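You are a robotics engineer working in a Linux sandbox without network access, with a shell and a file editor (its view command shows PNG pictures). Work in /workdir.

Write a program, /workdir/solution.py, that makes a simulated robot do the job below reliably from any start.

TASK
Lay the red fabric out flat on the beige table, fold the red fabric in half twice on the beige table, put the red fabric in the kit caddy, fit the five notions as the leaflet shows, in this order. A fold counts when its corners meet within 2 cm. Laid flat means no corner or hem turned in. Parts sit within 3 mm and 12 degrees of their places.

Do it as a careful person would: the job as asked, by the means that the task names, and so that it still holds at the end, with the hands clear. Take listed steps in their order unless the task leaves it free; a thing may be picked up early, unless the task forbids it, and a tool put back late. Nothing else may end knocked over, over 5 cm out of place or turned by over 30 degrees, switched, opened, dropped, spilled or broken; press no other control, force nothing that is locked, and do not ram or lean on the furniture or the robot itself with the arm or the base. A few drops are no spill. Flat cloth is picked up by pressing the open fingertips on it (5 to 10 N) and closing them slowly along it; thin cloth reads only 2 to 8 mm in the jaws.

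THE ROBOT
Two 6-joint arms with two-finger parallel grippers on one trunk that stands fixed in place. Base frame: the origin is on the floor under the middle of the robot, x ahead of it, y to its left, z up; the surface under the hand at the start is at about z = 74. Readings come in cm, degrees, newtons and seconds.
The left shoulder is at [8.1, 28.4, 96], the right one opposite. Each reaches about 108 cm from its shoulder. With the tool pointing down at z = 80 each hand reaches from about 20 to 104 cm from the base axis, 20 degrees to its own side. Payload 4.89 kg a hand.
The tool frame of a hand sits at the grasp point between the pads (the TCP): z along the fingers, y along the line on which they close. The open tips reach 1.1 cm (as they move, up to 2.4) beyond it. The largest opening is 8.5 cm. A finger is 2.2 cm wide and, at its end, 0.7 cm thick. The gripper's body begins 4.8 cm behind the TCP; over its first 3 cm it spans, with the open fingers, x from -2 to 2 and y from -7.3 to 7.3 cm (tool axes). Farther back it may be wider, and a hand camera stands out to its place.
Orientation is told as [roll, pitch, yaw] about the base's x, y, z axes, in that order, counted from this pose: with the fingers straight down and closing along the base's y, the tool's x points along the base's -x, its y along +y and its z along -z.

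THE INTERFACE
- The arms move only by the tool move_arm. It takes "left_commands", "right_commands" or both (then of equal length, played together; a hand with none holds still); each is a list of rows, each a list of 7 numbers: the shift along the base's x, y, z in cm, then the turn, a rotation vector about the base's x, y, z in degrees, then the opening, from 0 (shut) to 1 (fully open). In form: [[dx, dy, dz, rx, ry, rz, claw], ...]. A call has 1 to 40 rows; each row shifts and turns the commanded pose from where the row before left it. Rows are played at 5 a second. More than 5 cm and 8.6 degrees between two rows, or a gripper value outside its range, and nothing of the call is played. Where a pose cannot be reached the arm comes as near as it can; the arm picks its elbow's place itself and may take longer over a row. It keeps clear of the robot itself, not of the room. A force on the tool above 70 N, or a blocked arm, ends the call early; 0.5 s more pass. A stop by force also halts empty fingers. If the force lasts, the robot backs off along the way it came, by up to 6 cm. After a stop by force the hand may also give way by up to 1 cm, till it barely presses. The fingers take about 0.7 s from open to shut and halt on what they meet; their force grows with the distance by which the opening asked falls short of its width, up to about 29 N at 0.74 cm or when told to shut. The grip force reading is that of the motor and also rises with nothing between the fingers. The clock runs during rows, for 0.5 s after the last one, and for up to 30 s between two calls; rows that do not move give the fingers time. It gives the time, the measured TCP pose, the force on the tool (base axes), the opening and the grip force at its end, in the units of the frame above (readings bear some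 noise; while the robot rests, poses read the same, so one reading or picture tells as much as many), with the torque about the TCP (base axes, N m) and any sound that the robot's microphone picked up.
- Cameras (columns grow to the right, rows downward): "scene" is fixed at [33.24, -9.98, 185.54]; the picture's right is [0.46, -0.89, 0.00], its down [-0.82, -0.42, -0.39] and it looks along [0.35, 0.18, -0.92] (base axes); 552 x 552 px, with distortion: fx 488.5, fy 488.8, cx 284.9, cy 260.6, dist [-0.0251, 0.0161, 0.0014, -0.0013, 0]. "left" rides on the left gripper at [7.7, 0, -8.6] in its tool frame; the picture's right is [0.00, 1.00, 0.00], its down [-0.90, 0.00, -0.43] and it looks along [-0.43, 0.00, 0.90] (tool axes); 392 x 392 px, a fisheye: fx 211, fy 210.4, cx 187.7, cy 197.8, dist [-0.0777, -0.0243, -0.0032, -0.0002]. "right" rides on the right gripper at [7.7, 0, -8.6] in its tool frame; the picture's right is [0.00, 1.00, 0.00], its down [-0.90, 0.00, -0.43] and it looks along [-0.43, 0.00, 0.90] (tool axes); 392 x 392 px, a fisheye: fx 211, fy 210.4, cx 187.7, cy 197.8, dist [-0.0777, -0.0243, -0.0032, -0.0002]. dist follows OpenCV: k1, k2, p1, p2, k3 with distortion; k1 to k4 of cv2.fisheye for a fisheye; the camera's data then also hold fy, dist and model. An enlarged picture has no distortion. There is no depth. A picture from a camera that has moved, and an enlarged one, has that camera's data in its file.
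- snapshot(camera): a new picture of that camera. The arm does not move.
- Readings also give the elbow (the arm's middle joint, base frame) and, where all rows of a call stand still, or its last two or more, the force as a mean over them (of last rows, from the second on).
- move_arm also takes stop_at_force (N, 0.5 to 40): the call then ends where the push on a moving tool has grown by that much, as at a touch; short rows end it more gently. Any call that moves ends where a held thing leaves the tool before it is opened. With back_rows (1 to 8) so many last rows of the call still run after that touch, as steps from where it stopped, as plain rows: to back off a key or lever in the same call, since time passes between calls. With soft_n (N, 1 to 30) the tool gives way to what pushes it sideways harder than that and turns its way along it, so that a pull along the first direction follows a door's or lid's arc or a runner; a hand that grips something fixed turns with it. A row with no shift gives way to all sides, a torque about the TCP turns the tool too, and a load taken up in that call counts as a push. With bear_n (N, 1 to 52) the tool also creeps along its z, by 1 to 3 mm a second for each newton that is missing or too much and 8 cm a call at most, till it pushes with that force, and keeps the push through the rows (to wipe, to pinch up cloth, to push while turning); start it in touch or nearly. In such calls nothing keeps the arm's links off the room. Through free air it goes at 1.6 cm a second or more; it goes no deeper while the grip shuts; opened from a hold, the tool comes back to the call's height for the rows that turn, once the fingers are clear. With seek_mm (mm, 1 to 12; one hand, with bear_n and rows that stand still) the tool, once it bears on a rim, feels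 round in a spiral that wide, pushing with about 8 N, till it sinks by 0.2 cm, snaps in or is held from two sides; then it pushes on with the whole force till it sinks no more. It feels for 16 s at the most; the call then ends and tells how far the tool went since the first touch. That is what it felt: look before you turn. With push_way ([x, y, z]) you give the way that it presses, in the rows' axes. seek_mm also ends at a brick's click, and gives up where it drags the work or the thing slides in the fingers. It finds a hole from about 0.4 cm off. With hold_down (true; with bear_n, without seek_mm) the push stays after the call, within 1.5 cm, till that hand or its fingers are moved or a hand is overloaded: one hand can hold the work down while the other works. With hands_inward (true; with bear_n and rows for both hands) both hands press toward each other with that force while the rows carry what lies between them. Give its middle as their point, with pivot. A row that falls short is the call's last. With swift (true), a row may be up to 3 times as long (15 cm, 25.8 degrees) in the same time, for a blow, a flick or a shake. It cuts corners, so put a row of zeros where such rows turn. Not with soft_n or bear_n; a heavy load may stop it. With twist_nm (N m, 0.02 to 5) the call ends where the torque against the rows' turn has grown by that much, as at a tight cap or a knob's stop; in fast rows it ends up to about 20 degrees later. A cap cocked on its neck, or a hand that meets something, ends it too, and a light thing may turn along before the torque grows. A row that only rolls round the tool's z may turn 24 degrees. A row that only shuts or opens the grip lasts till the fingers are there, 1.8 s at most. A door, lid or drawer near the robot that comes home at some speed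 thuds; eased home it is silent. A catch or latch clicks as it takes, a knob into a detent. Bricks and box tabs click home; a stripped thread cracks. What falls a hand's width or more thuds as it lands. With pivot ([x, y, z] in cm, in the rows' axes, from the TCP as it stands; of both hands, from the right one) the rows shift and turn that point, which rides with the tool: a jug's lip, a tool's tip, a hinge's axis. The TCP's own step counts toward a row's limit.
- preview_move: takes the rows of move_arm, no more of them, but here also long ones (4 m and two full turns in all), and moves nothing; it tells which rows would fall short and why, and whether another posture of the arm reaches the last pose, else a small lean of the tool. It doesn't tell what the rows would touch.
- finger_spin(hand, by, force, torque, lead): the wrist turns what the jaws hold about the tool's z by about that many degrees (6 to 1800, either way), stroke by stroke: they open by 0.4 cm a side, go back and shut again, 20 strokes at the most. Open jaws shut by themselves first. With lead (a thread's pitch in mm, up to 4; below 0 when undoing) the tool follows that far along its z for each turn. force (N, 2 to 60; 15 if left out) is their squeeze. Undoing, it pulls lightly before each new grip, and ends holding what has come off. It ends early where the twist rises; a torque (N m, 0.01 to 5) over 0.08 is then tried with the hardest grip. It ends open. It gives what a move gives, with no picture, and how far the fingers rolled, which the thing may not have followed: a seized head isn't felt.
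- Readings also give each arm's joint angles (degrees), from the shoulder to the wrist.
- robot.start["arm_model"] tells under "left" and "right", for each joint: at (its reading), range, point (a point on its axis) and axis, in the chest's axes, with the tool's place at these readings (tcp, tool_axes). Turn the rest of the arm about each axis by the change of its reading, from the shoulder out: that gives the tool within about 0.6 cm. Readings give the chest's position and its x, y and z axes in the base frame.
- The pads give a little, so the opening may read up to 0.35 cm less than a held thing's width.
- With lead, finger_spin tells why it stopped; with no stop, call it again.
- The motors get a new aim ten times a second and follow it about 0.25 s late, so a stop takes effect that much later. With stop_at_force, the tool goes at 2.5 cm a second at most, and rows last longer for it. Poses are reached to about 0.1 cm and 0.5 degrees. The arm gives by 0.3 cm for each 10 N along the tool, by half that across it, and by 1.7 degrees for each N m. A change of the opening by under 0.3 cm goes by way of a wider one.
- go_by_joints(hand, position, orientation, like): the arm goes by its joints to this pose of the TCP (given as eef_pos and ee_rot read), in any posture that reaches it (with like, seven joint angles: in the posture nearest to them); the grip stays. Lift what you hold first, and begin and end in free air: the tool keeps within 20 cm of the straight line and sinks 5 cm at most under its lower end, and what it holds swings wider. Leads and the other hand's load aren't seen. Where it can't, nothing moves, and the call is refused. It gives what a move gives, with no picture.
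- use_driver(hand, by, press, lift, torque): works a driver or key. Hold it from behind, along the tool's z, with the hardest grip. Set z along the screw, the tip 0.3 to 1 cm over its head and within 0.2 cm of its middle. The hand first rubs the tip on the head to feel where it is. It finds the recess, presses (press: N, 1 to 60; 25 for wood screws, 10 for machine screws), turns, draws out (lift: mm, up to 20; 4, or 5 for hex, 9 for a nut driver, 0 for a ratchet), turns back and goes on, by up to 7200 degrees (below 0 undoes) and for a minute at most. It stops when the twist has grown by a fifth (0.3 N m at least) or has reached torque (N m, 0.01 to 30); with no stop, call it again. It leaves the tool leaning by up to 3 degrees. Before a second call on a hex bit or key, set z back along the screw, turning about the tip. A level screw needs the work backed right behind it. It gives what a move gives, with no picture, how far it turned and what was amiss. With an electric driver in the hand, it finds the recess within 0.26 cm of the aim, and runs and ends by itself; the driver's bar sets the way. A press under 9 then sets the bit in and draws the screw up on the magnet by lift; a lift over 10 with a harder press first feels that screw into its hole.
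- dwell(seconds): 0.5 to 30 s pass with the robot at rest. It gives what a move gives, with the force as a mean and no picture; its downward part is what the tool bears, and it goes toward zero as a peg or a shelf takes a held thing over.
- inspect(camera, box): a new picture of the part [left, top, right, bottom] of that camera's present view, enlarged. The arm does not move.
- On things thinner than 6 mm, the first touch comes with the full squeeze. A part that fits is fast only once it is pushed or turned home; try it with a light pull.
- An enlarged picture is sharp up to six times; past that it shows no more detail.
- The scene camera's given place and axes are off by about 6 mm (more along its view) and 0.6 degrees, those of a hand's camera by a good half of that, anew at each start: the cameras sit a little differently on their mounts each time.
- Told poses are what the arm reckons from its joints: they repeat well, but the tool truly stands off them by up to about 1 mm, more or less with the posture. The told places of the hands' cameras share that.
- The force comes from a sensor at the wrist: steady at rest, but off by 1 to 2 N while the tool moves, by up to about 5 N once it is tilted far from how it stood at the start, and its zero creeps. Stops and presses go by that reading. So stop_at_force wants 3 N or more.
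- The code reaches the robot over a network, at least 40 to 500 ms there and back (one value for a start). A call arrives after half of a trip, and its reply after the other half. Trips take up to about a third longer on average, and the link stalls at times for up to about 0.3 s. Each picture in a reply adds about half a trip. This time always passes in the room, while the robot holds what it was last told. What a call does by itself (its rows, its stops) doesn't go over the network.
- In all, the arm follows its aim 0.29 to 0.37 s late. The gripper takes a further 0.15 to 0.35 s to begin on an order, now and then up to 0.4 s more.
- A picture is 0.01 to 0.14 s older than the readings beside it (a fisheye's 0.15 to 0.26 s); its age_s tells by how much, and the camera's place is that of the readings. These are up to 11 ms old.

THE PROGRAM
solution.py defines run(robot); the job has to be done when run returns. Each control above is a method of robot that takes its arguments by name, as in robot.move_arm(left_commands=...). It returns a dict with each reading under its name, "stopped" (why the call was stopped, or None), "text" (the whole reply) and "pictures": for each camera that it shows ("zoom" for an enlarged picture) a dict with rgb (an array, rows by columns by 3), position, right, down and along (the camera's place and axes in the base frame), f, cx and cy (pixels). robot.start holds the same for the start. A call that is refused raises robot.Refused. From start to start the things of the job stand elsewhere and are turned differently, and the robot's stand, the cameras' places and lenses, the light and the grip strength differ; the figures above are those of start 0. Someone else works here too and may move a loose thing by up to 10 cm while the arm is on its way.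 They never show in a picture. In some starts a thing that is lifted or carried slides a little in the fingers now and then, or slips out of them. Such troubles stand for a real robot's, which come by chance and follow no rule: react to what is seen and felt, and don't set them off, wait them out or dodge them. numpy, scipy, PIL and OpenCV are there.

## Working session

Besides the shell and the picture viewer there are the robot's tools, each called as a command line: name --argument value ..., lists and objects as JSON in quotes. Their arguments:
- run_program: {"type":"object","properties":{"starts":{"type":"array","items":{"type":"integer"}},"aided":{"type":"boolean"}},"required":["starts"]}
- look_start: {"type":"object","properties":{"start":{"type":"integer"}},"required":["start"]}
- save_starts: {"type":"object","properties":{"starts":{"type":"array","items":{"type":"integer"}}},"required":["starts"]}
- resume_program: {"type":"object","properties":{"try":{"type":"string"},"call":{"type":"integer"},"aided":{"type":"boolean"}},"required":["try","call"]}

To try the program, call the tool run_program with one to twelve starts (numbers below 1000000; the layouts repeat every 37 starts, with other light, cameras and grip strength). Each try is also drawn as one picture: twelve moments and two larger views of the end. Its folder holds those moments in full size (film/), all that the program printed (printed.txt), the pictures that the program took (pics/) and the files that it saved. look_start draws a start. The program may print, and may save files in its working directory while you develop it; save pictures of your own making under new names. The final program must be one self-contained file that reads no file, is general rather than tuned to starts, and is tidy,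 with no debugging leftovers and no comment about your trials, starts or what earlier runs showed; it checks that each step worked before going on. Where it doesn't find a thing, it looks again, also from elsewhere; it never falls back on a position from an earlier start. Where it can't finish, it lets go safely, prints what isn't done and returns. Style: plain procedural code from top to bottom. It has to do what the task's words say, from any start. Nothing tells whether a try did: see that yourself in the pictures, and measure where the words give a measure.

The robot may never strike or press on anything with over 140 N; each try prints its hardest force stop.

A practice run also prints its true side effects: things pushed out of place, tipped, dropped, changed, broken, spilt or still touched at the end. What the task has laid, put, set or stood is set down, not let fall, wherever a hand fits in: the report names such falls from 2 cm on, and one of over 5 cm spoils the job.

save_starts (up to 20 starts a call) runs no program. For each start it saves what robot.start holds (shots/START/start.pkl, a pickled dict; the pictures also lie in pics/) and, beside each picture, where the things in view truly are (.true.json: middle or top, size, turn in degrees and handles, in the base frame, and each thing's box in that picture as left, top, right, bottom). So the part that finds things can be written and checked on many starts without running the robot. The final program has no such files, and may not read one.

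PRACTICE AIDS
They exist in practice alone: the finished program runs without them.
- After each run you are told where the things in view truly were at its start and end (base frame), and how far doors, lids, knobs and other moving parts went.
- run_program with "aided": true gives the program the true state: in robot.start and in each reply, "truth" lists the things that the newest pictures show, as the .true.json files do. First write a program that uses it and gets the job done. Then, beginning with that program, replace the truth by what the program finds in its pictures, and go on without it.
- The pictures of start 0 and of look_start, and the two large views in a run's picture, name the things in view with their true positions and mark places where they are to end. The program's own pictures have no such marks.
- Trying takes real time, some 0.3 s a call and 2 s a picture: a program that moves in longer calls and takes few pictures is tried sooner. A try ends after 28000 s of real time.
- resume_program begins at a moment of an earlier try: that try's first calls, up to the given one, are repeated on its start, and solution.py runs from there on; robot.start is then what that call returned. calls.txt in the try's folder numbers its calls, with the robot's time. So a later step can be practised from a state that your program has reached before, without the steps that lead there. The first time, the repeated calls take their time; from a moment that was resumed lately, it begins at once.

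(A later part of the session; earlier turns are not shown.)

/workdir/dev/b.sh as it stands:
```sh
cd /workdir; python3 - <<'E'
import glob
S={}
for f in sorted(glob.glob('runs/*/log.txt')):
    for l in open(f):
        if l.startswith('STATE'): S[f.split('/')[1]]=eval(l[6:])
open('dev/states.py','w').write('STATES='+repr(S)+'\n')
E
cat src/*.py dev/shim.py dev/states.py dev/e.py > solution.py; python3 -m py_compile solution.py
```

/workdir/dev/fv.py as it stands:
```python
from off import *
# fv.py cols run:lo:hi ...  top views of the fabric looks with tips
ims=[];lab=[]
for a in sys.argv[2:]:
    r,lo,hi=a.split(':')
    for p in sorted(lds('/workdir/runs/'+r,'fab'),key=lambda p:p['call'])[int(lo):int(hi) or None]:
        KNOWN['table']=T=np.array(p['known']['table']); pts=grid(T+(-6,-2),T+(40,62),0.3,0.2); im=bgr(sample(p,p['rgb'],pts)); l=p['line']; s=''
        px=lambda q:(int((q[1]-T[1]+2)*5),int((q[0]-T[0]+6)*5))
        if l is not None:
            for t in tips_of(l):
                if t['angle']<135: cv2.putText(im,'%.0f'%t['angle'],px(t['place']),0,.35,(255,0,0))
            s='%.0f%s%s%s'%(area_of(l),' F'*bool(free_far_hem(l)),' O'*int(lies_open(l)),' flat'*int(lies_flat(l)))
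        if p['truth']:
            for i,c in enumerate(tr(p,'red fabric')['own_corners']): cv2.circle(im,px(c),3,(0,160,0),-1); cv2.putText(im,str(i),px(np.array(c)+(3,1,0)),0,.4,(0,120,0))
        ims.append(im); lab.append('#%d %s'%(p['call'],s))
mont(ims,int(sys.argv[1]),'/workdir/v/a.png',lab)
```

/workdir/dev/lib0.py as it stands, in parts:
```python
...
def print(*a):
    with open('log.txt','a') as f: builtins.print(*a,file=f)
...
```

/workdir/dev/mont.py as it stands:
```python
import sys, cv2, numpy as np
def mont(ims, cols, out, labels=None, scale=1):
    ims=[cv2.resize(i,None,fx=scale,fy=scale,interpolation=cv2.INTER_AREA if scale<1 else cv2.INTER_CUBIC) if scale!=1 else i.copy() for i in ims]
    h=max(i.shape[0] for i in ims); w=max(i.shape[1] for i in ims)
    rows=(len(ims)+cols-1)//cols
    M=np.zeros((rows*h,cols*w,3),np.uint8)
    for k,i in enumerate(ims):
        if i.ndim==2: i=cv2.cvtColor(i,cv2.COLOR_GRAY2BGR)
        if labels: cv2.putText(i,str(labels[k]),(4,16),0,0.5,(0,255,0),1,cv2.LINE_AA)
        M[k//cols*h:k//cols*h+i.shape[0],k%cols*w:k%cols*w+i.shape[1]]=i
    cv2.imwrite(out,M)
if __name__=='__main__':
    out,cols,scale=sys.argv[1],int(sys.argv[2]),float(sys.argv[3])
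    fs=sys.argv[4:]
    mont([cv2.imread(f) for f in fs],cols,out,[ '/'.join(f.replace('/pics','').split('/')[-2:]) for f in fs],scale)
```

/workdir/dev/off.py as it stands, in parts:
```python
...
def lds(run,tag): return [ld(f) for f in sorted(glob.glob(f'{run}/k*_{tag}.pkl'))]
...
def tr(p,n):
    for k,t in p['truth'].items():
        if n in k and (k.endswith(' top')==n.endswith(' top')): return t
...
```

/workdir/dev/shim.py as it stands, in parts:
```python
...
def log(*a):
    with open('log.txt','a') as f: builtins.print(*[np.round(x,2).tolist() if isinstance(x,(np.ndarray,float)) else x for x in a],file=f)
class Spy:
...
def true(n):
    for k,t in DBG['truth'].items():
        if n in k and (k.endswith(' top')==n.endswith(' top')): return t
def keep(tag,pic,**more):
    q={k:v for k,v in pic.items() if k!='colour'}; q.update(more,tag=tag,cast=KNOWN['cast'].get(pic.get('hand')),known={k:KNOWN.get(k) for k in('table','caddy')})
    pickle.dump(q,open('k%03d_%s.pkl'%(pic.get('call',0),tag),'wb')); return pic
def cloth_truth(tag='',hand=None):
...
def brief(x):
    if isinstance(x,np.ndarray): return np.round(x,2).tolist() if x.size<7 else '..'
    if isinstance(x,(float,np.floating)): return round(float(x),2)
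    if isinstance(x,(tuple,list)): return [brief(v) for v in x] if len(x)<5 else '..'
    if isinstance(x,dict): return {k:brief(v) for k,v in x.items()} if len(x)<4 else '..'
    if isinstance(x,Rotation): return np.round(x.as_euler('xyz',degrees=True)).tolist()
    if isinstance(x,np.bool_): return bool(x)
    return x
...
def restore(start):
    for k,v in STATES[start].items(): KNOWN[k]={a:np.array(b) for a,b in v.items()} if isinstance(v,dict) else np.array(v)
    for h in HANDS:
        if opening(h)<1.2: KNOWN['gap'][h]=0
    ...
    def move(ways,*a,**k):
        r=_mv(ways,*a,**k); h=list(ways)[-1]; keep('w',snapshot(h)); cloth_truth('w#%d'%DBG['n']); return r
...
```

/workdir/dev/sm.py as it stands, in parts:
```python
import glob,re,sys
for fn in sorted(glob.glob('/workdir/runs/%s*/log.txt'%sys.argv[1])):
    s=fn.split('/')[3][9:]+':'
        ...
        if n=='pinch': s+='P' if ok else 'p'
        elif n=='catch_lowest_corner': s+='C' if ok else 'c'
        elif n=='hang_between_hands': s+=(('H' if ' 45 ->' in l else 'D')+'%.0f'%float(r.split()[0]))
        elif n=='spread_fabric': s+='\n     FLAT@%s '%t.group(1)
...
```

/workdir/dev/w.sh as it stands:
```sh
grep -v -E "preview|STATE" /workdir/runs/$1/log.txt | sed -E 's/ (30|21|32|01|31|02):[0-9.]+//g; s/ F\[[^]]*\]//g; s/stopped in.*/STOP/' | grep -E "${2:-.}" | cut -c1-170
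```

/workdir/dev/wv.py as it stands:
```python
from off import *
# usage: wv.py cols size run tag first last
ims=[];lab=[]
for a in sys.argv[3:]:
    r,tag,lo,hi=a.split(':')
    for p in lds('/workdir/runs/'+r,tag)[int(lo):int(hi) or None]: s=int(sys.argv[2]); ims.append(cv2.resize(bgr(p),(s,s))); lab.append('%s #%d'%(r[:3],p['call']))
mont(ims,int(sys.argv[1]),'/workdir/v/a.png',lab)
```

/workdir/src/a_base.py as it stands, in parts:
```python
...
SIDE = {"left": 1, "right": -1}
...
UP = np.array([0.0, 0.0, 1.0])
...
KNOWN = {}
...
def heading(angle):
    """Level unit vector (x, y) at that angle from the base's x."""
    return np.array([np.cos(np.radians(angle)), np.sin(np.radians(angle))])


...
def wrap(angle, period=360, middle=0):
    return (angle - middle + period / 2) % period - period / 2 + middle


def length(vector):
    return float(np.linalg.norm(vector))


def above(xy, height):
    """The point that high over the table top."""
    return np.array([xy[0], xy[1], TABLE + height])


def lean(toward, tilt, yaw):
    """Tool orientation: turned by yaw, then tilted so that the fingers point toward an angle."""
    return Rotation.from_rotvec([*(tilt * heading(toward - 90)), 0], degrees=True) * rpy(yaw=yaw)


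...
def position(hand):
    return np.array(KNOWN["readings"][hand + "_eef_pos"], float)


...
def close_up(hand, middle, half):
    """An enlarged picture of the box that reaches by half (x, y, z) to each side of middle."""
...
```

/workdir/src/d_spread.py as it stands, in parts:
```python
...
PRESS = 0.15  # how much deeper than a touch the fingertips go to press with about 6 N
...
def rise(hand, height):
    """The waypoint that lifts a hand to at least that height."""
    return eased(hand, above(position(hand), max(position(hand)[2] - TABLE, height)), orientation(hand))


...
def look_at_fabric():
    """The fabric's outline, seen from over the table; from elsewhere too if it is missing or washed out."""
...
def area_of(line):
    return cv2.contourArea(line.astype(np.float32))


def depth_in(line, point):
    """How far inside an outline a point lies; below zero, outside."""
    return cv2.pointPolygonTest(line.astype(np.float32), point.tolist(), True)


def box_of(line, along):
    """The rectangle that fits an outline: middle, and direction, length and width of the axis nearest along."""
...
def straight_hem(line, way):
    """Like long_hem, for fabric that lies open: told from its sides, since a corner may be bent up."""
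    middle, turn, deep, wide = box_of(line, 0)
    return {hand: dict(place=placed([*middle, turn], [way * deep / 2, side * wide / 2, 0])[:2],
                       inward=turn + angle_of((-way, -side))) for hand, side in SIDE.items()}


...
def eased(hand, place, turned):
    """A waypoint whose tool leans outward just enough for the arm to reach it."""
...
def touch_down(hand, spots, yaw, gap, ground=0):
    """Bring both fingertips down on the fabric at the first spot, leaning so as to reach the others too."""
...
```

View /workdir/v/a.png

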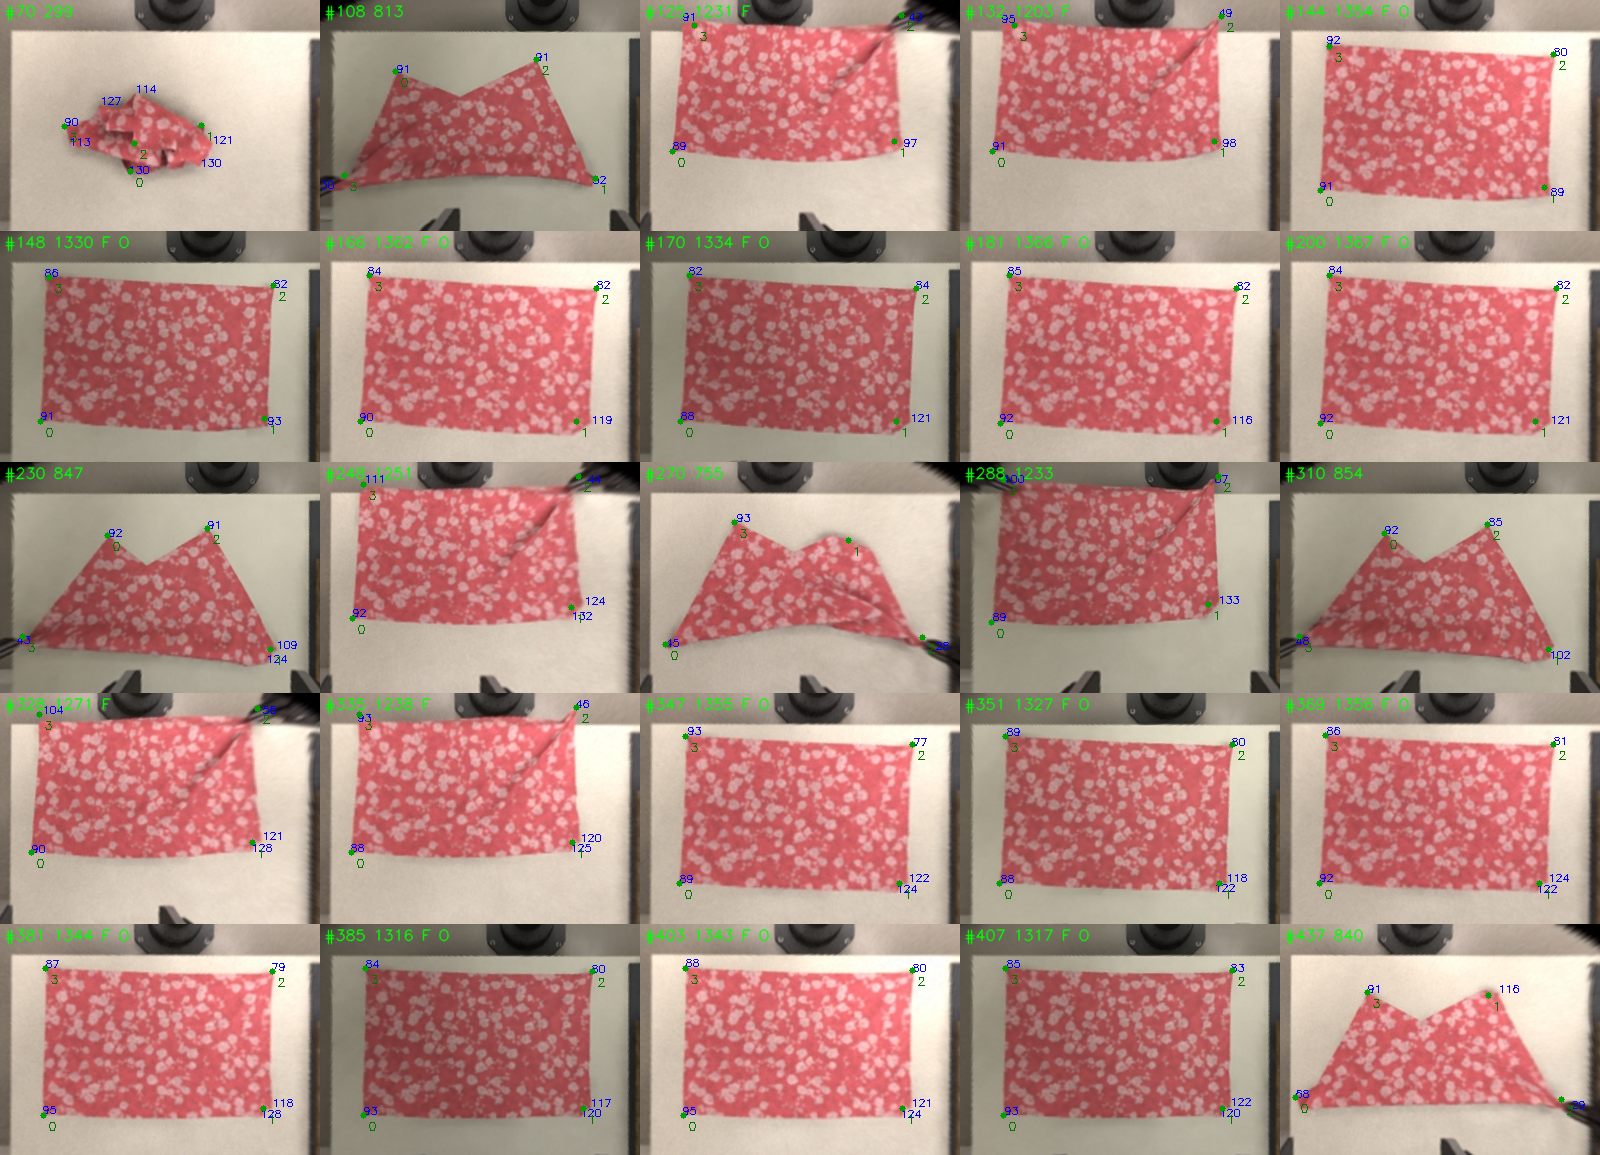

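```bash
cd /workdir && cat > dev/de.py <<'E'
from off import *
# corner insets (along diagonal) and heights for open cloth
for r in sorted(sum([glob.glob('/workdir/runs/%s*'%a) for a in sys.argv[1:]],[])):
  last=None; rows=[]
  for p in sorted(lds(r,'fab'),key=lambda p:p['call']):
    l=p['line']
    if l is None or not p['truth']: continue
    KNOWN['table']=T=np.array(p['known']['table'])
    if area_of(l)>1250 and l[:,0].min()>T[0]+.3:
        C=np.array(tr(p,'red fabric')['own_corners']); cs=[(('F' if way>0 else 'N')+h[0].upper(),c) for way in (1,-1) for h,c in straight_hem(l,way).items()]
        if last is not None and np.allclose(C,last): continue
        last=C; row=[]
        for q in C:
            n,c=min(cs,key=lambda c:length(c[1]['place']-q[:2])); row.append((n,(q[:2]-c['place'])@heading(c['inward']),q[2]-74,-depth_in(l,c['place'])))
        rows.append((p['call'],row))
  for k in range(4):
    if any(row[k][1]>0.8 for _,row in rows): print(r[14:].replace('_start',':'),'c%d'%k,' '.join('#%d %s %.1f/z%.1f/g%.1f'%(c,*row[k]) for c,row in rows[:14]))
E
python dev/de.py 045 055 072; python dev/fv.py 5 072_start156:26:51 >/dev/null; cp v/a.png v/b.png; python dev/fv.py 5 072_start120:7:20 072_start150:2:8 072_start152:2:4 072_start130:2:4
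```

```text
045:40 c1 #209 FL 2.0/z0.1/g0.8 #231 FL 2.1/z0.1/g0.7 #245 FL 2.0/z0.1/g0.9 #264 FL 2.1/z0.1/g0.8 #303 FL 2.1/z0.1/g1.0 #325 FL 2.2/z0.1/g0.9 #339 FL 2.2/z0.1/g1.0 #358 FL 2.2/z0.1/g0.9 #402 FL 1.6/z0.1/g0.5 #424 FL 2.2/z0.1/g0.9 #435 FL 1.8/z0.1/g0.7 #457 FL 2.4/z0.1/g1.2 #504 FL 1.9/z0.1/g0.7 #526 FL 1.9/z0.1/g0.7
045:44 c1 #259 NR 3.1/z1.9/g1.2 #278 NR 2.4/z1.1/g1.1 #292 NR 2.4/z1.0/g1.1 #311 NR 2.5/z0.9/g1.2 #351 NR 2.5/z0.7/g1.2 #370 NR 2.4/z0.5/g1.2 #381 NR 2.4/z0.5/g1.3 #440 NR 2.6/z0.6/g1.3 #462 NR 2.1/z0.7/g1.0 #473 NR 2.1/z0.7/g1.0 #495 NR 1.8/z1.1/g0.9 #538 NR 2.7/z1.9/g1.2 #560 NR 0.8/z1.7/g0.2
045:45 c3 #145 NR 1.5/z2.5/g0.6 #167 NR 1.2/z1.5/g0.7 #222 NR 2.1/z2.0/g0.8 #244 NR 1.8/z1.6/g0.8 #255 NR 1.8/z1.6/g0.7 #277 NR 1.7/z1.5/g0.8 #358 NR 0.0/z0.2/g0.0 #380 NR -0.0/z0.1/g-0.0
045:47 c1 #413 FR 1.2/z1.0/g0.9 #432 FR 0.8/z0.9/g0.6
045:49 c1 #222 FL 0.9/z0.1/g0.2 #233 FL 1.1/z0.1/g0.3 #273 FL 1.0/z0.1/g0.3 #284 FL 1.0/z0.1/g0.3 #324 FL 0.8/z0.1/g0.2 #335 FL 1.0/z0.1/g0.3
045:52 c0 #416 FL 2.7/z0.1/g1.4 #435 FL 2.7/z0.1/g1.5 #449 FL 2.4/z0.1/g1.1 #471 FL 2.5/z0.1/g1.3 #511 FL 0.3/z0.1/g0.2 #530 FL 0.3/z0.1/g0.2
045:52 c1 #416 FR 2.4/z2.0/g0.9 #435 FR 1.5/z1.8/g0.2 #449 FR 1.4/z1.8/g0.3 #471 FR 1.5/z1.8/g0.3 #511 FR 1.6/z1.9/g0.3 #530 FR 1.4/z1.8/g0.2
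045:54 c1 #323 FR 5.4/z0.1/g2.5 #565 NR 0.6/z1.5/g-0.1 #584 NR 0.4/z1.4/g-0.2
055:74 c1 #178 FL 0.6/z0.1/g0.4 #197 FL 1.5/z0.1/g0.8 #208 FL 1.7/z0.1/g0.8 #227 FL 1.7/z0.1/g0.8 #266 FL 0.1/z0.3/g0.1 #285 FL -0.0/z0.2/g0.1
055:90 c0 #227 NL 3.7/z2.3/g3.1 #246 NL 3.7/z2.3/g2.6 #257 NL 2.9/z2.9/g2.0 #276 NL 0.4/z2.0/g0.4 #303 NL 0.9/z2.2/g0.7 #322 NL -0.2/z1.2/g-0.3
072:127 c3 #340 FR 1.2/z0.7/g1.1 #352 FR 1.2/z0.8/g1.2 #394 FR 1.3/z0.9/g1.2 #406 FR 1.3/z0.9/g1.3 #448 FR 1.0/z0.8/g0.9 #460 FR 1.3/z0.8/g1.2 #479 FR 1.2/z0.9/g1.1 #521 FR 0.8/z0.6/g0.9 #533 FR 1.2/z1.0/g1.1 #575 FR 0.9/z0.6/g0.8 #587 FR 1.3/z0.9/g1.1 #629 FR 1.1/z0.8/g1.0 #641 FR 1.3/z0.9/g1.2 #660 FR 1.2/z0.9/g1.1
072:128 c2 #161 NL 0.4/z1.0/g-0.3 #180 NL 0.3/z0.8/g-0.3 #378 FR 1.9/z0.1/g1.2 #397 FR 1.9/z0.1/g1.3 #409 FR 2.0/z0.1/g1.0 #428 FR 2.0/z0.1/g1.3 #437 FR 0.3/z0.2/g0.7 #449 FR 0.2/z0.2/g0.6 #468 FR 0.0/z0.1/g0.5
072:156 c1 #144 FL 2.4/z0.1/g0.9 #166 FL 3.7/z0.1/g1.5 #181 FL 3.8/z0.1/g1.6 #200 FL 3.9/z0.1/g1.6 #347 FL 2.3/z0.1/g1.3 #369 FL 2.3/z0.1/g1.3 #381 FL 2.3/z0.1/g1.4 #403 FL 2.4/z0.1/g1.4 #554 FL 2.3/z0.1/g1.3 #576 FL 2.5/z0.1/g1.5 #591 FL 2.4/z0.1/g1.5 #613 FL 2.6/z0.1/g1.6
```

View /workdir/v/a.png

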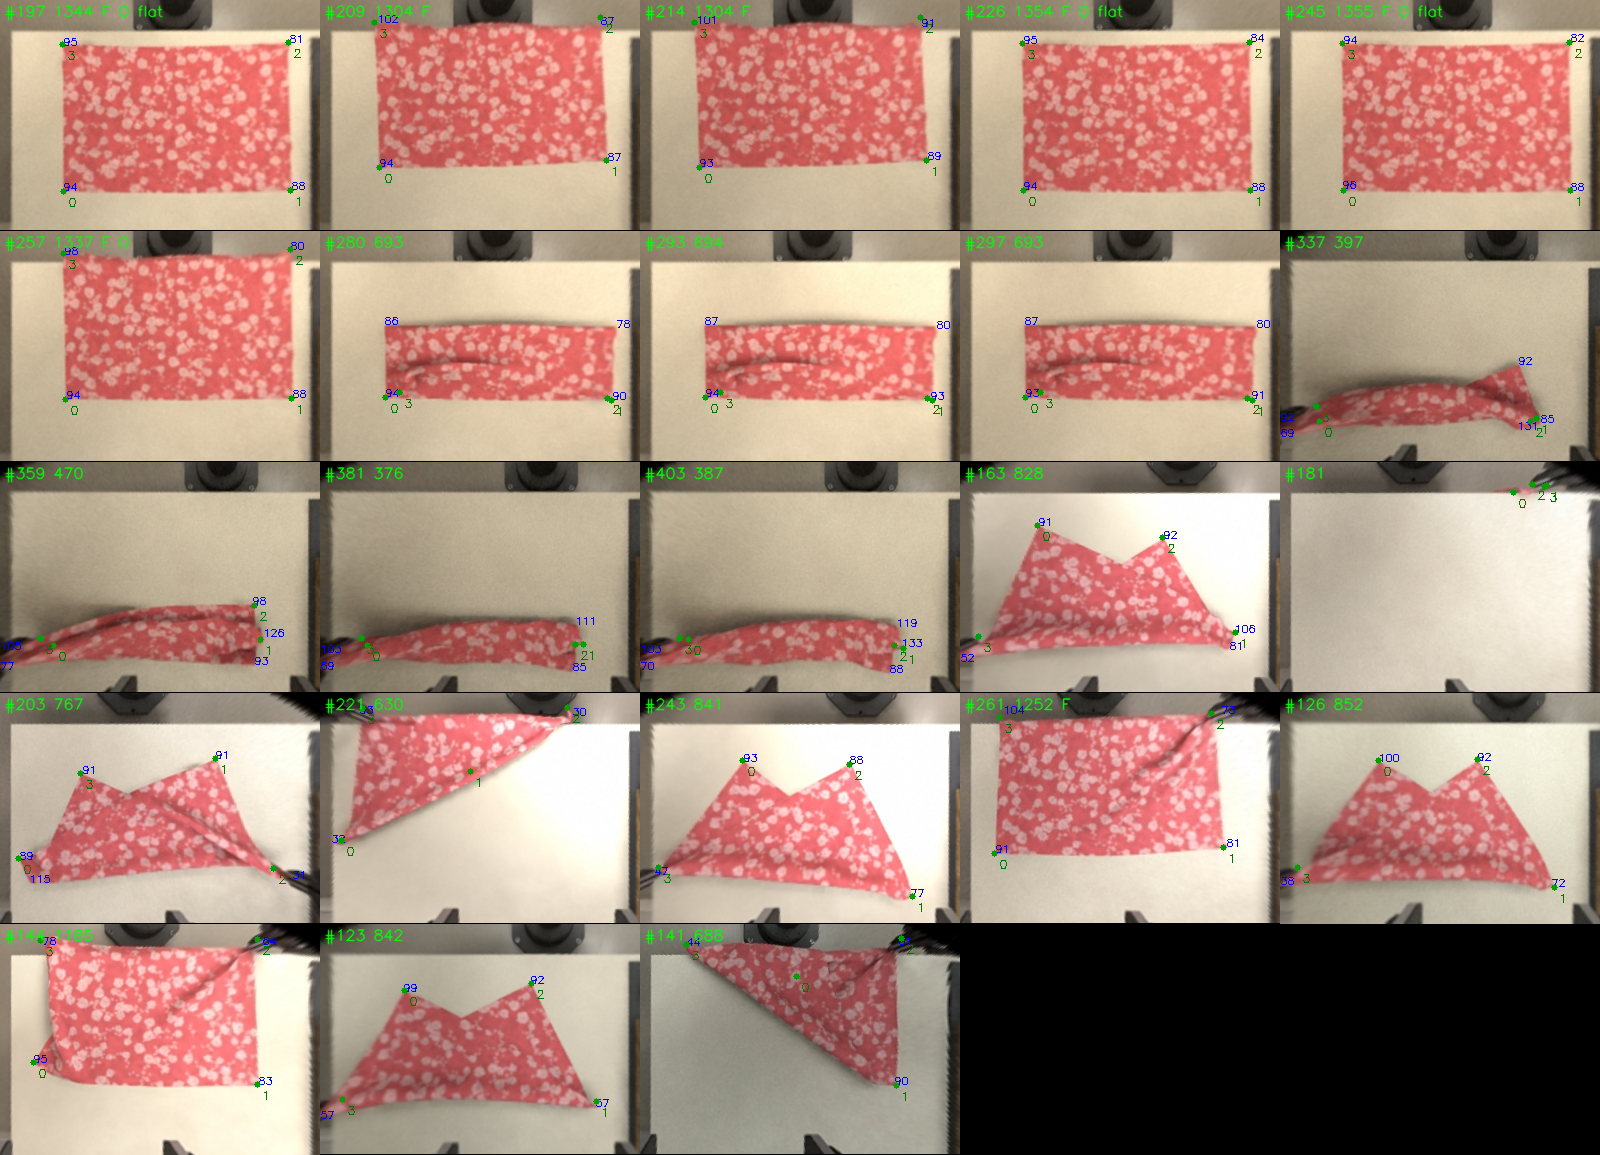

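```bash
cd /workdir && for s in 120 149; do grep -E "^> (pinch|catch|hang|spread)|^TRUE hang" runs/072_start$s/log.txt | awk '/^TRUE hang/{n++; if(n%2==0)next} {print}' | sed -E "s/'place': //; s/'inward': //; s/'angle': //; s/catch_lowest_corner/catch/; s/ (30|21|32|01|31|02):[0-9.]+//g; s/_between_hands//" | awk '/spread_f/{f=1} f' | cut -c1-150 | head -32; echo; done
```

```text
> spread_fabric #197 t451 -> .. [[56.33, -11.67], 0.51, 29.19, 45.31]
> spread_fabric #245 t569 -> .. [[56.18, -11.67], 0.26, 29.29, 45.5]
> pinch #301 t690 right {[51.32, -34.0], 46.68, 86.58} -> True 
TRUE hang#307 [[71.4, -27.3, 126.8], [66.2, -14.4, 94.6], [65.0, -15.9, 95.3], [68.4, -24.2, 132.1]] 0.1 139.6
> catch #311 t725 left -> True ['c2', [-0.39, -0.99, 0.83], [16.66, 6.26], 0.2]
> hang #315 t734 48.92 90 -> 45.75 
TRUE hang#321 [[67.4, -20.8, 101.1], [64.4, -10.9, 141.6], [65.8, -11.3, 140.1], [60.0, -14.6, 98.8]] 0.08 142.7
> catch #325 t800 right -> True ['c3', [2.67, 2.53, -0.09], [13.87, 15.03], 0.23]
> hang #329 t809 48.92 90 -> 44.83 
TRUE hang#343 [[68.4, -23.0, 136.9], [64.3, -14.4, 99.2], [57.7, -19.2, 100.0], [64.4, -23.0, 142.4]] 0.08 143.3
> catch #347 t886 left -> True ['c1', [-2.63, -4.96, 0.94], [29.09, 22.76], 0.29]
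> hang #351 t896 48.92 90 -> 43.7 
TRUE hang#365 [[68.7, -18.7, 137.5], [59.9, -18.9, 99.0], [63.6, -24.3, 100.0], [64.6, -23.0, 142.6]] 0.06 143.5
> catch #369 t976 left -> True ['c1', [-0.02, -0.12, 1.91], [19.92, 16.45], 0.32]
> hang #373 t985 48.92 90 -> 43.26 
TRUE hang#387 [[70.4, -20.5, 136.6], [60.9, -20.4, 98.7], [68.2, -20.9, 100.1], [64.5, -23.1, 142.6]] 0.06 143.0
> catch #391 t1070 left -> True ['c1', [0.89, -0.9, 1.86], [12.42, 18.98], 0.32]
> hang #395 t1080 48.92 90 -> 44.07 
TRUE hang#409 [[70.3, -20.8, 136.9], [60.5, -19.9, 98.6], [67.3, -21.8, 100.1], [64.4, -23.0, 142.6]] 0.06 142.9
> catch #413 t1160 left -> True ['c1', [1.0, -0.96, 1.85], [11.69, 20.18], 0.29]
> hang #417 t1170 48.92 90 -> 43.55 
> pinch #438 t1229 right {[68.64, -43.0], 97.66, 83.82} -> True 
TRUE hang#444 [[69.6, -23.6, 134.3], [60.9, -18.7, 96.7], [68.6, -17.4, 96.5], [64.0, -22.1, 128.7]] 0.07 141.4
> catch #448 t1282 left -> True ['c1', [0.88, -0.71, 1.6], [15.93, 21.72], 0.23]
> hang #452 t1292 48.92 90 -> 45.83 
TRUE hang#458 [[60.7, -20.4, 101.6], [65.8, -10.1, 139.8], [68.9, -12.7, 137.0], [69.5, -14.8, 100.2]] 0.05 143.4
> catch #462 t1358 right -> True ['c3', [-1.67, -0.06, 0.7], [20.63, 19.6], 0.32]
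> hang #466 t1367 48.92 90 -> 43.74 
TRUE hang#480 [[68.6, -18.4, 128.9], [63.9, -18.8, 98.6], [70.5, -19.3, 99.7], [71.0, -17.1, 137.0]] 0.08 141.7
> catch #484 t1442 left -> True ['c1', [0.55, -1.07, 1.71], [13.49, 15.14], 0.23]
> hang #488 t1452 48.92 90 -> 43.72 

> spread_fabric #164 t388 -> .. [[55.94, -11.33], 0.06, 29.51, 45.74]
> pinch #220 t516 right {[51.77, -34.81], 52.1, 82.67} -> True 
TRUE hang#226 [[65.2, -19.5, 129.9], [66.5, -18.8, 94.2], [67.2, -18.4, 96.2], [71.5, -16.3, 131.8]] 0.09 140.4
> catch #230 t576 left -> False ['c1', [-5.37, 1.95, 1.82], [6.22, 15.46], 3.6]
TRUE hang#236 [[65.1, -19.4, 129.9], [66.8, -18.5, 94.6], [67.4, -18.7, 96.8], [71.4, -16.4, 131.7]] 0.09 140.3
> catch #240 t643 left -> True ['c1', [-5.55, 2.68, 1.64], [6.04, 17.78], 0.19]
> hang #244 t653 48.92 90 -> 47.56 
> pinch #256 t686 left {[50.35, 3.04], -31.43, 93.83} 1.85 -> True 
> hang #259 t694 43.0 45 -> 43.0 
TRUE hang#276 [[69.1, -12.4, 88.9], [71.8, -18.7, 114.2], [66.7, -6.9, 139.0], [69.4, -8.1, 97.7]] 0.1 139.1
> catch #280 t776 right -> True ['c0', [-1.79, -2.9, 1.64], [6.79, 13.39], 0.15]
> hang #283 t785 48.92 90 -> 48.92 
> pinch #295 t818 right {[49.09, -25.36], 17.97, 93.94} 1.85 -> True 
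> hang #299 t827 43.0 45 -> 41.14 
> spread_fabric #347 t953 -> .. [[55.88, -10.82], -0.1, 29.61, 45.74]
> spread_fabric #410 t1109 -> .. [[55.84, -10.76], -0.31, 29.52, 45.89]
> pinch #467 t1238 right {[51.98, -34.7], 52.95, 82.66} -> True 
TRUE hang#473 [[63.1, -17.5, 128.8], [63.6, -16.9, 94.2], [65.2, -18.3, 96.3], [70.7, -19.1, 132.0]] 0.09 140.1
> catch #477 t1297 left -> True ['c1', [-3.47, 3.03, 1.6], [6.12, 18.08], 0.19]
> hang #480 t1306 48.92 90 -> 48.92 
TRUE hang#486 [[72.7, -9.8, 94.2], [69.4, -6.6, 137.4], [66.8, 0.3, 117.5], [62.6, -12.0, 87.0]] 0.12 139.2
> catch #490 t1340 right -> True ['c3', [-0.74, 1.68, 1.32], [10.0, 4.03], 0.12]
> hang #493 t1349 48.92 90 -> 48.92 
> pinch #505 t1382 left {[47.69, -1.55], -11.95, 90.15} 1.85 -> True 
> hang #509 t1391 43.0 45 -> 40.21 
```

```bash
cd /workdir && grep -E "^  #(1[67][0-9]|18[01]) |^> (pinch|hang).* #1[67]|look#1(63|81)" runs/072_start150/log.txt | sed -E 's/ (30|21|32|01|31|02):[0-9.]+//g' | cut -c1-210 | tail -14; sed -n '144p;347p' runs/072_start156/calls.txt; sed -n '293p' runs/072_start120/calls.txt; nproc; uptime
```

```text
  #168 t=338 l5 [64.66, -6.74, 98.02] [-0.1, -0.1, -5.4] F[0.2, -0.1, -0.2] o0.28 r5 [82.54, -41.34, 98.04] [0.0, 0.3, 89.9] F[-0.3, 0.3, -0.8] o0.16
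  #169 t=341 l8 [67.51, 1.18, 110.04] [0.1, 0.0, -45.0] F[-0.1, -0.3, -0.6] o0.28 r8 [67.5, -34.94, 109.96] [0.2, 0.0, 45.2] F[-0.3, 0.5, -0.9] o0.16
  #170 t=344 l9 [67.55, 4.11, 110.03] [0.0, -0.1, -45.1] F[-1.2, -2.5, 0.6] o0.28 r9 [67.55, -37.91, 109.97] [-0.3, 0.2, 44.8] F[-0.6, 2.8, -0.6] o0.16 stopped in row 9 (right hand): the force on the tool chang
  #171 t=345 l1 [67.51, 3.69, 110.03] [0.1, 0.0, -45.0] F[-0.9, 0.1, 0.7] o0.28 r1 [67.49, -37.45, 109.97] [0.2, 0.1, 44.9] F[0.3, 0.2, -0.5] o0.16
> hang_between_hands #171 t345 43.0 45 -> 41.02 
  #172 t=348 l14 [67.51, 3.7, 109.96] [0.0, 0.1, -45.0] F[0.1, -0.3, 0.6] o0.28 r14 [67.51, -37.42, 110.01] [0.0, -0.1, 44.9] F[-0.4, 1.6, -0.8] o0.16
  #173 t=357 l40 [52.92, 3.54, 77.96] [0.1, 0.2, -44.9] F[0.1, 0.2, 0.6] o0.28 r40 [52.99, -37.41, 78.01] [-0.2, 0.1, 45.1] F[-0.5, 0.4, -0.3] o0.16
  #174 t=359 l1 [52.05, 3.57, 76.74] [-0.1, -0.3, -44.9] F[-0.2, 0.5, 0.6] o0.28 r1 [52.05, -37.44, 76.71] [0.3, -0.1, 45.1] F[-0.3, 0.2, -0.2] o0.16
  #175 t=361 r5 [52.02, -37.43, 76.72] [0.3, -0.1, 45.1] F[0.7, 0.1, -0.1] o2.96
  #176 t=363 r5 [51.06, -40.48, 78.7] [0.3, -0.1, 45.1] F[-0.6, 0.4, 0.0] o2.96
  #177 t=365 r4 [51.02, -40.47, 88.04] [0.3, -0.1, 45.1] F[-0.6, -0.1, -0.5] o2.96
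  #178 t=366 r1 [51.03, -40.47, 88.01] [0.3, -0.1, 45.1] F[-0.2, -0.1, -0.4] o2.96
  #180 t=369 r9 [73.48, -29.83, 99.96] [0.1, 0.1, 0.1] F[-0.6, -0.3, -0.7] o8.52
TRUE look#181 area 0 [[53.7, -0.2, 24.3], [52.3, 6.5, 54.0], [52.0, 3.7, 76.4], [52.4, 6.1, 33.2]] 0.08 76.4
144 286.5 s snapshot
347 805.6 s snapshot
293 674.2 s snapshot
2
 07:12:54 up 17:07,  0 users,  load average: 0.13, 0.08, 0.02
```

```bash
cd /workdir && cat >> dev/shim.py <<'E'
def insets(tag=''):
    l=look_at_fabric(); C=np.array(true('red fabric')['own_corners']); s=''
    for way in (1,-1):
        for h,c in straight_hem(l,way).items():
            q=C[np.linalg.norm(C[:,:2]-c['place'],axis=1).argmin()]; s+=' %.1f/z%.1f/g%.1f'%((q[:2]-c['place'])@heading(c['inward']),q[2]-74,-depth_in(l,c['place']))
    log('INS',tag,s,brief(box_of(l,0)[1:])); return l
def side_look(obs,c):
    toward=-90*SIDE[obs]
    move({obs:[rise(obs,16),eased(obs,above(c['place']+(-4,26*SIDE[obs]),10),lean(toward,55,toward))]},rest=2)
def side_shot(obs,c):
    keep('w',close_up(obs,above(c['place']+3*heading(c['inward']),1),(5,0,2))); cloth_truth('w')
E
cat > dev/e.py <<'E'
def experiment(robot):
    restore('072_start156'); line=insets('start'); c=straight_hem(line,1)['left']; h='left'
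    spots=[above(c['place']+i*heading(c['inward']),0) for i in (7.5,1.2)]
    touch_down(h,spots,wrap(c['inward']+90,180),0); p0=position(h); out=np.array([*-heading(c['inward']),0])
    side_look('right',c); side_shot('right',c)
    for seg in (((7.5,3),(3.8,3),(3.8,1.8)),((5.3,-PRESS),),((7.5,-PRESS),),((7.5,.35),(3.9,.35)),((3.9,-PRESS),(1.7,-PRESS)),((1.7,5),)):
        move({h:[p0+(7.5-i)*out+z*UP for i,z in seg]},step=0.5,rest=2); side_shot('right',c)
    insets('end')
E
bash dev/b.sh
```

```text
(no output)
```

resume_program --try "072_start156" --call 144 --aided true

```text
start 156: the program ran to its end; ended at 332 s after 30 calls; force stops 0; side effects: none; picture: runs/073_start156/film.png
truly, at the start (base frame, cm): red fabric middle [64.7, -17.1, 76.2], its own corners [[71.7, -20.7, 76.1], [62.6, -6.5, 75.9], [66.2, -20.0, 78.2], [62.7, -33.9, 74.1]], 20% lying open; beige table top [86.5, 27.0, 74.0], turned 90.0 degrees; kit caddy top [75.3, 30.0, 75.1], turned -90.0 degrees; fabric glue pen middle [57.6, 51.7, 77.6], turned 114.0 degrees; round tape measure middle [50.8, 35.8, 75.4], turned -90.0 degrees; brass thimble middle [52.3, 49.6, 75.1], turned 129.0 degrees; pincushion middle [48.6, 20.6, 76.3], turned -22.0 degrees; chalk liner middle [45.7, 44.4, 77.3], turned 100.0 degrees; kit caddy middle [71.2, 30.0, 76.0], turned -90.0 degrees; black class mat middle [66.0, 30.0, 74.1], turned -90.0 degrees
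truly, at the end (base frame, cm): red fabric middle [63.3, -14.3, 74.1], its own corners [[76.1, -37.9, 74.1], [79.4, 7.6, 74.1], [49.9, 9.4, 74.1], [47.6, -35.3, 75.8]], 100% lying open; beige table top [86.5, 27.0, 74.0], turned 90.0 degrees; kit caddy top [75.3, 30.0, 75.1], turned -90.0 degrees; fabric glue pen middle [57.6, 51.7, 77.6], turned 114.0 degrees; round tape measure middle [50.8, 35.8, 75.4], turned -90.0 degrees; brass thimble middle [52.3, 49.6, 75.1], turned 129.0 degrees; pincushion middle [48.6, 20.6, 76.3], turned -22.0 degrees; chalk liner middle [45.7, 44.4, 77.3], turned 100.0 degrees; black class mat middle [66.0, 30.0, 74.1], turned -90.0 degrees; kit caddy middle [71.2, 30.0, 76.0], turned -90.0 degrees
```

```bash
cd /workdir && bash dev/w.sh 073_start156 "Trace|Error|TRUE w|INS|reach"; python dev/wv.py 4 330 073_start156:w:0:0
```

```text
INS start  2.1/z0.1/g1.0 0.0/z0.1/g0.5 -0.4/z0.1/g-0.1 0.5/z1.8/g-0.4 [-2.25, 28.98, 45.11]
TRUE w [[75.6, -38.8, 74.1], [75.0, 6.0, 74.1], [48.4, 7.9, 74.1], [46.8, -36.9, 75.8]] 0.99 75.8
TRUE w [[75.6, -38.8, 74.1], [75.0, 6.0, 74.1], [48.4, 7.9, 74.1], [46.8, -36.9, 75.8]] 0.99 75.8
TRUE w [[75.6, -38.8, 74.1], [75.2, 5.8, 74.1], [48.4, 7.9, 74.1], [46.8, -36.9, 75.8]] 0.99 75.8
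TRUE w [[75.6, -38.8, 74.1], [76.0, 4.9, 74.1], [48.4, 7.9, 74.1], [46.8, -36.9, 75.8]] 0.97 76.2
TRUE w [[75.6, -38.8, 74.1], [77.9, 6.4, 74.1], [48.4, 7.9, 74.1], [46.8, -36.9, 75.8]] 0.99 75.8
TRUE w [[76.1, -37.9, 74.1], [79.6, 7.7, 74.1], [49.9, 9.4, 74.1], [47.6, -35.3, 75.8]] 1.0 75.8
TRUE w [[76.1, -37.9, 74.1], [79.4, 7.6, 74.1], [49.9, 9.4, 74.1], [47.6, -35.3, 75.8]] 1.0 75.8
INS end  0.1/z0.1/g0.2 0.3/z0.1/g0.5 -0.0/z0.1/g-0.1 1.0/z1.8/g0.1 [-4.04, 29.51, 45.66]
```

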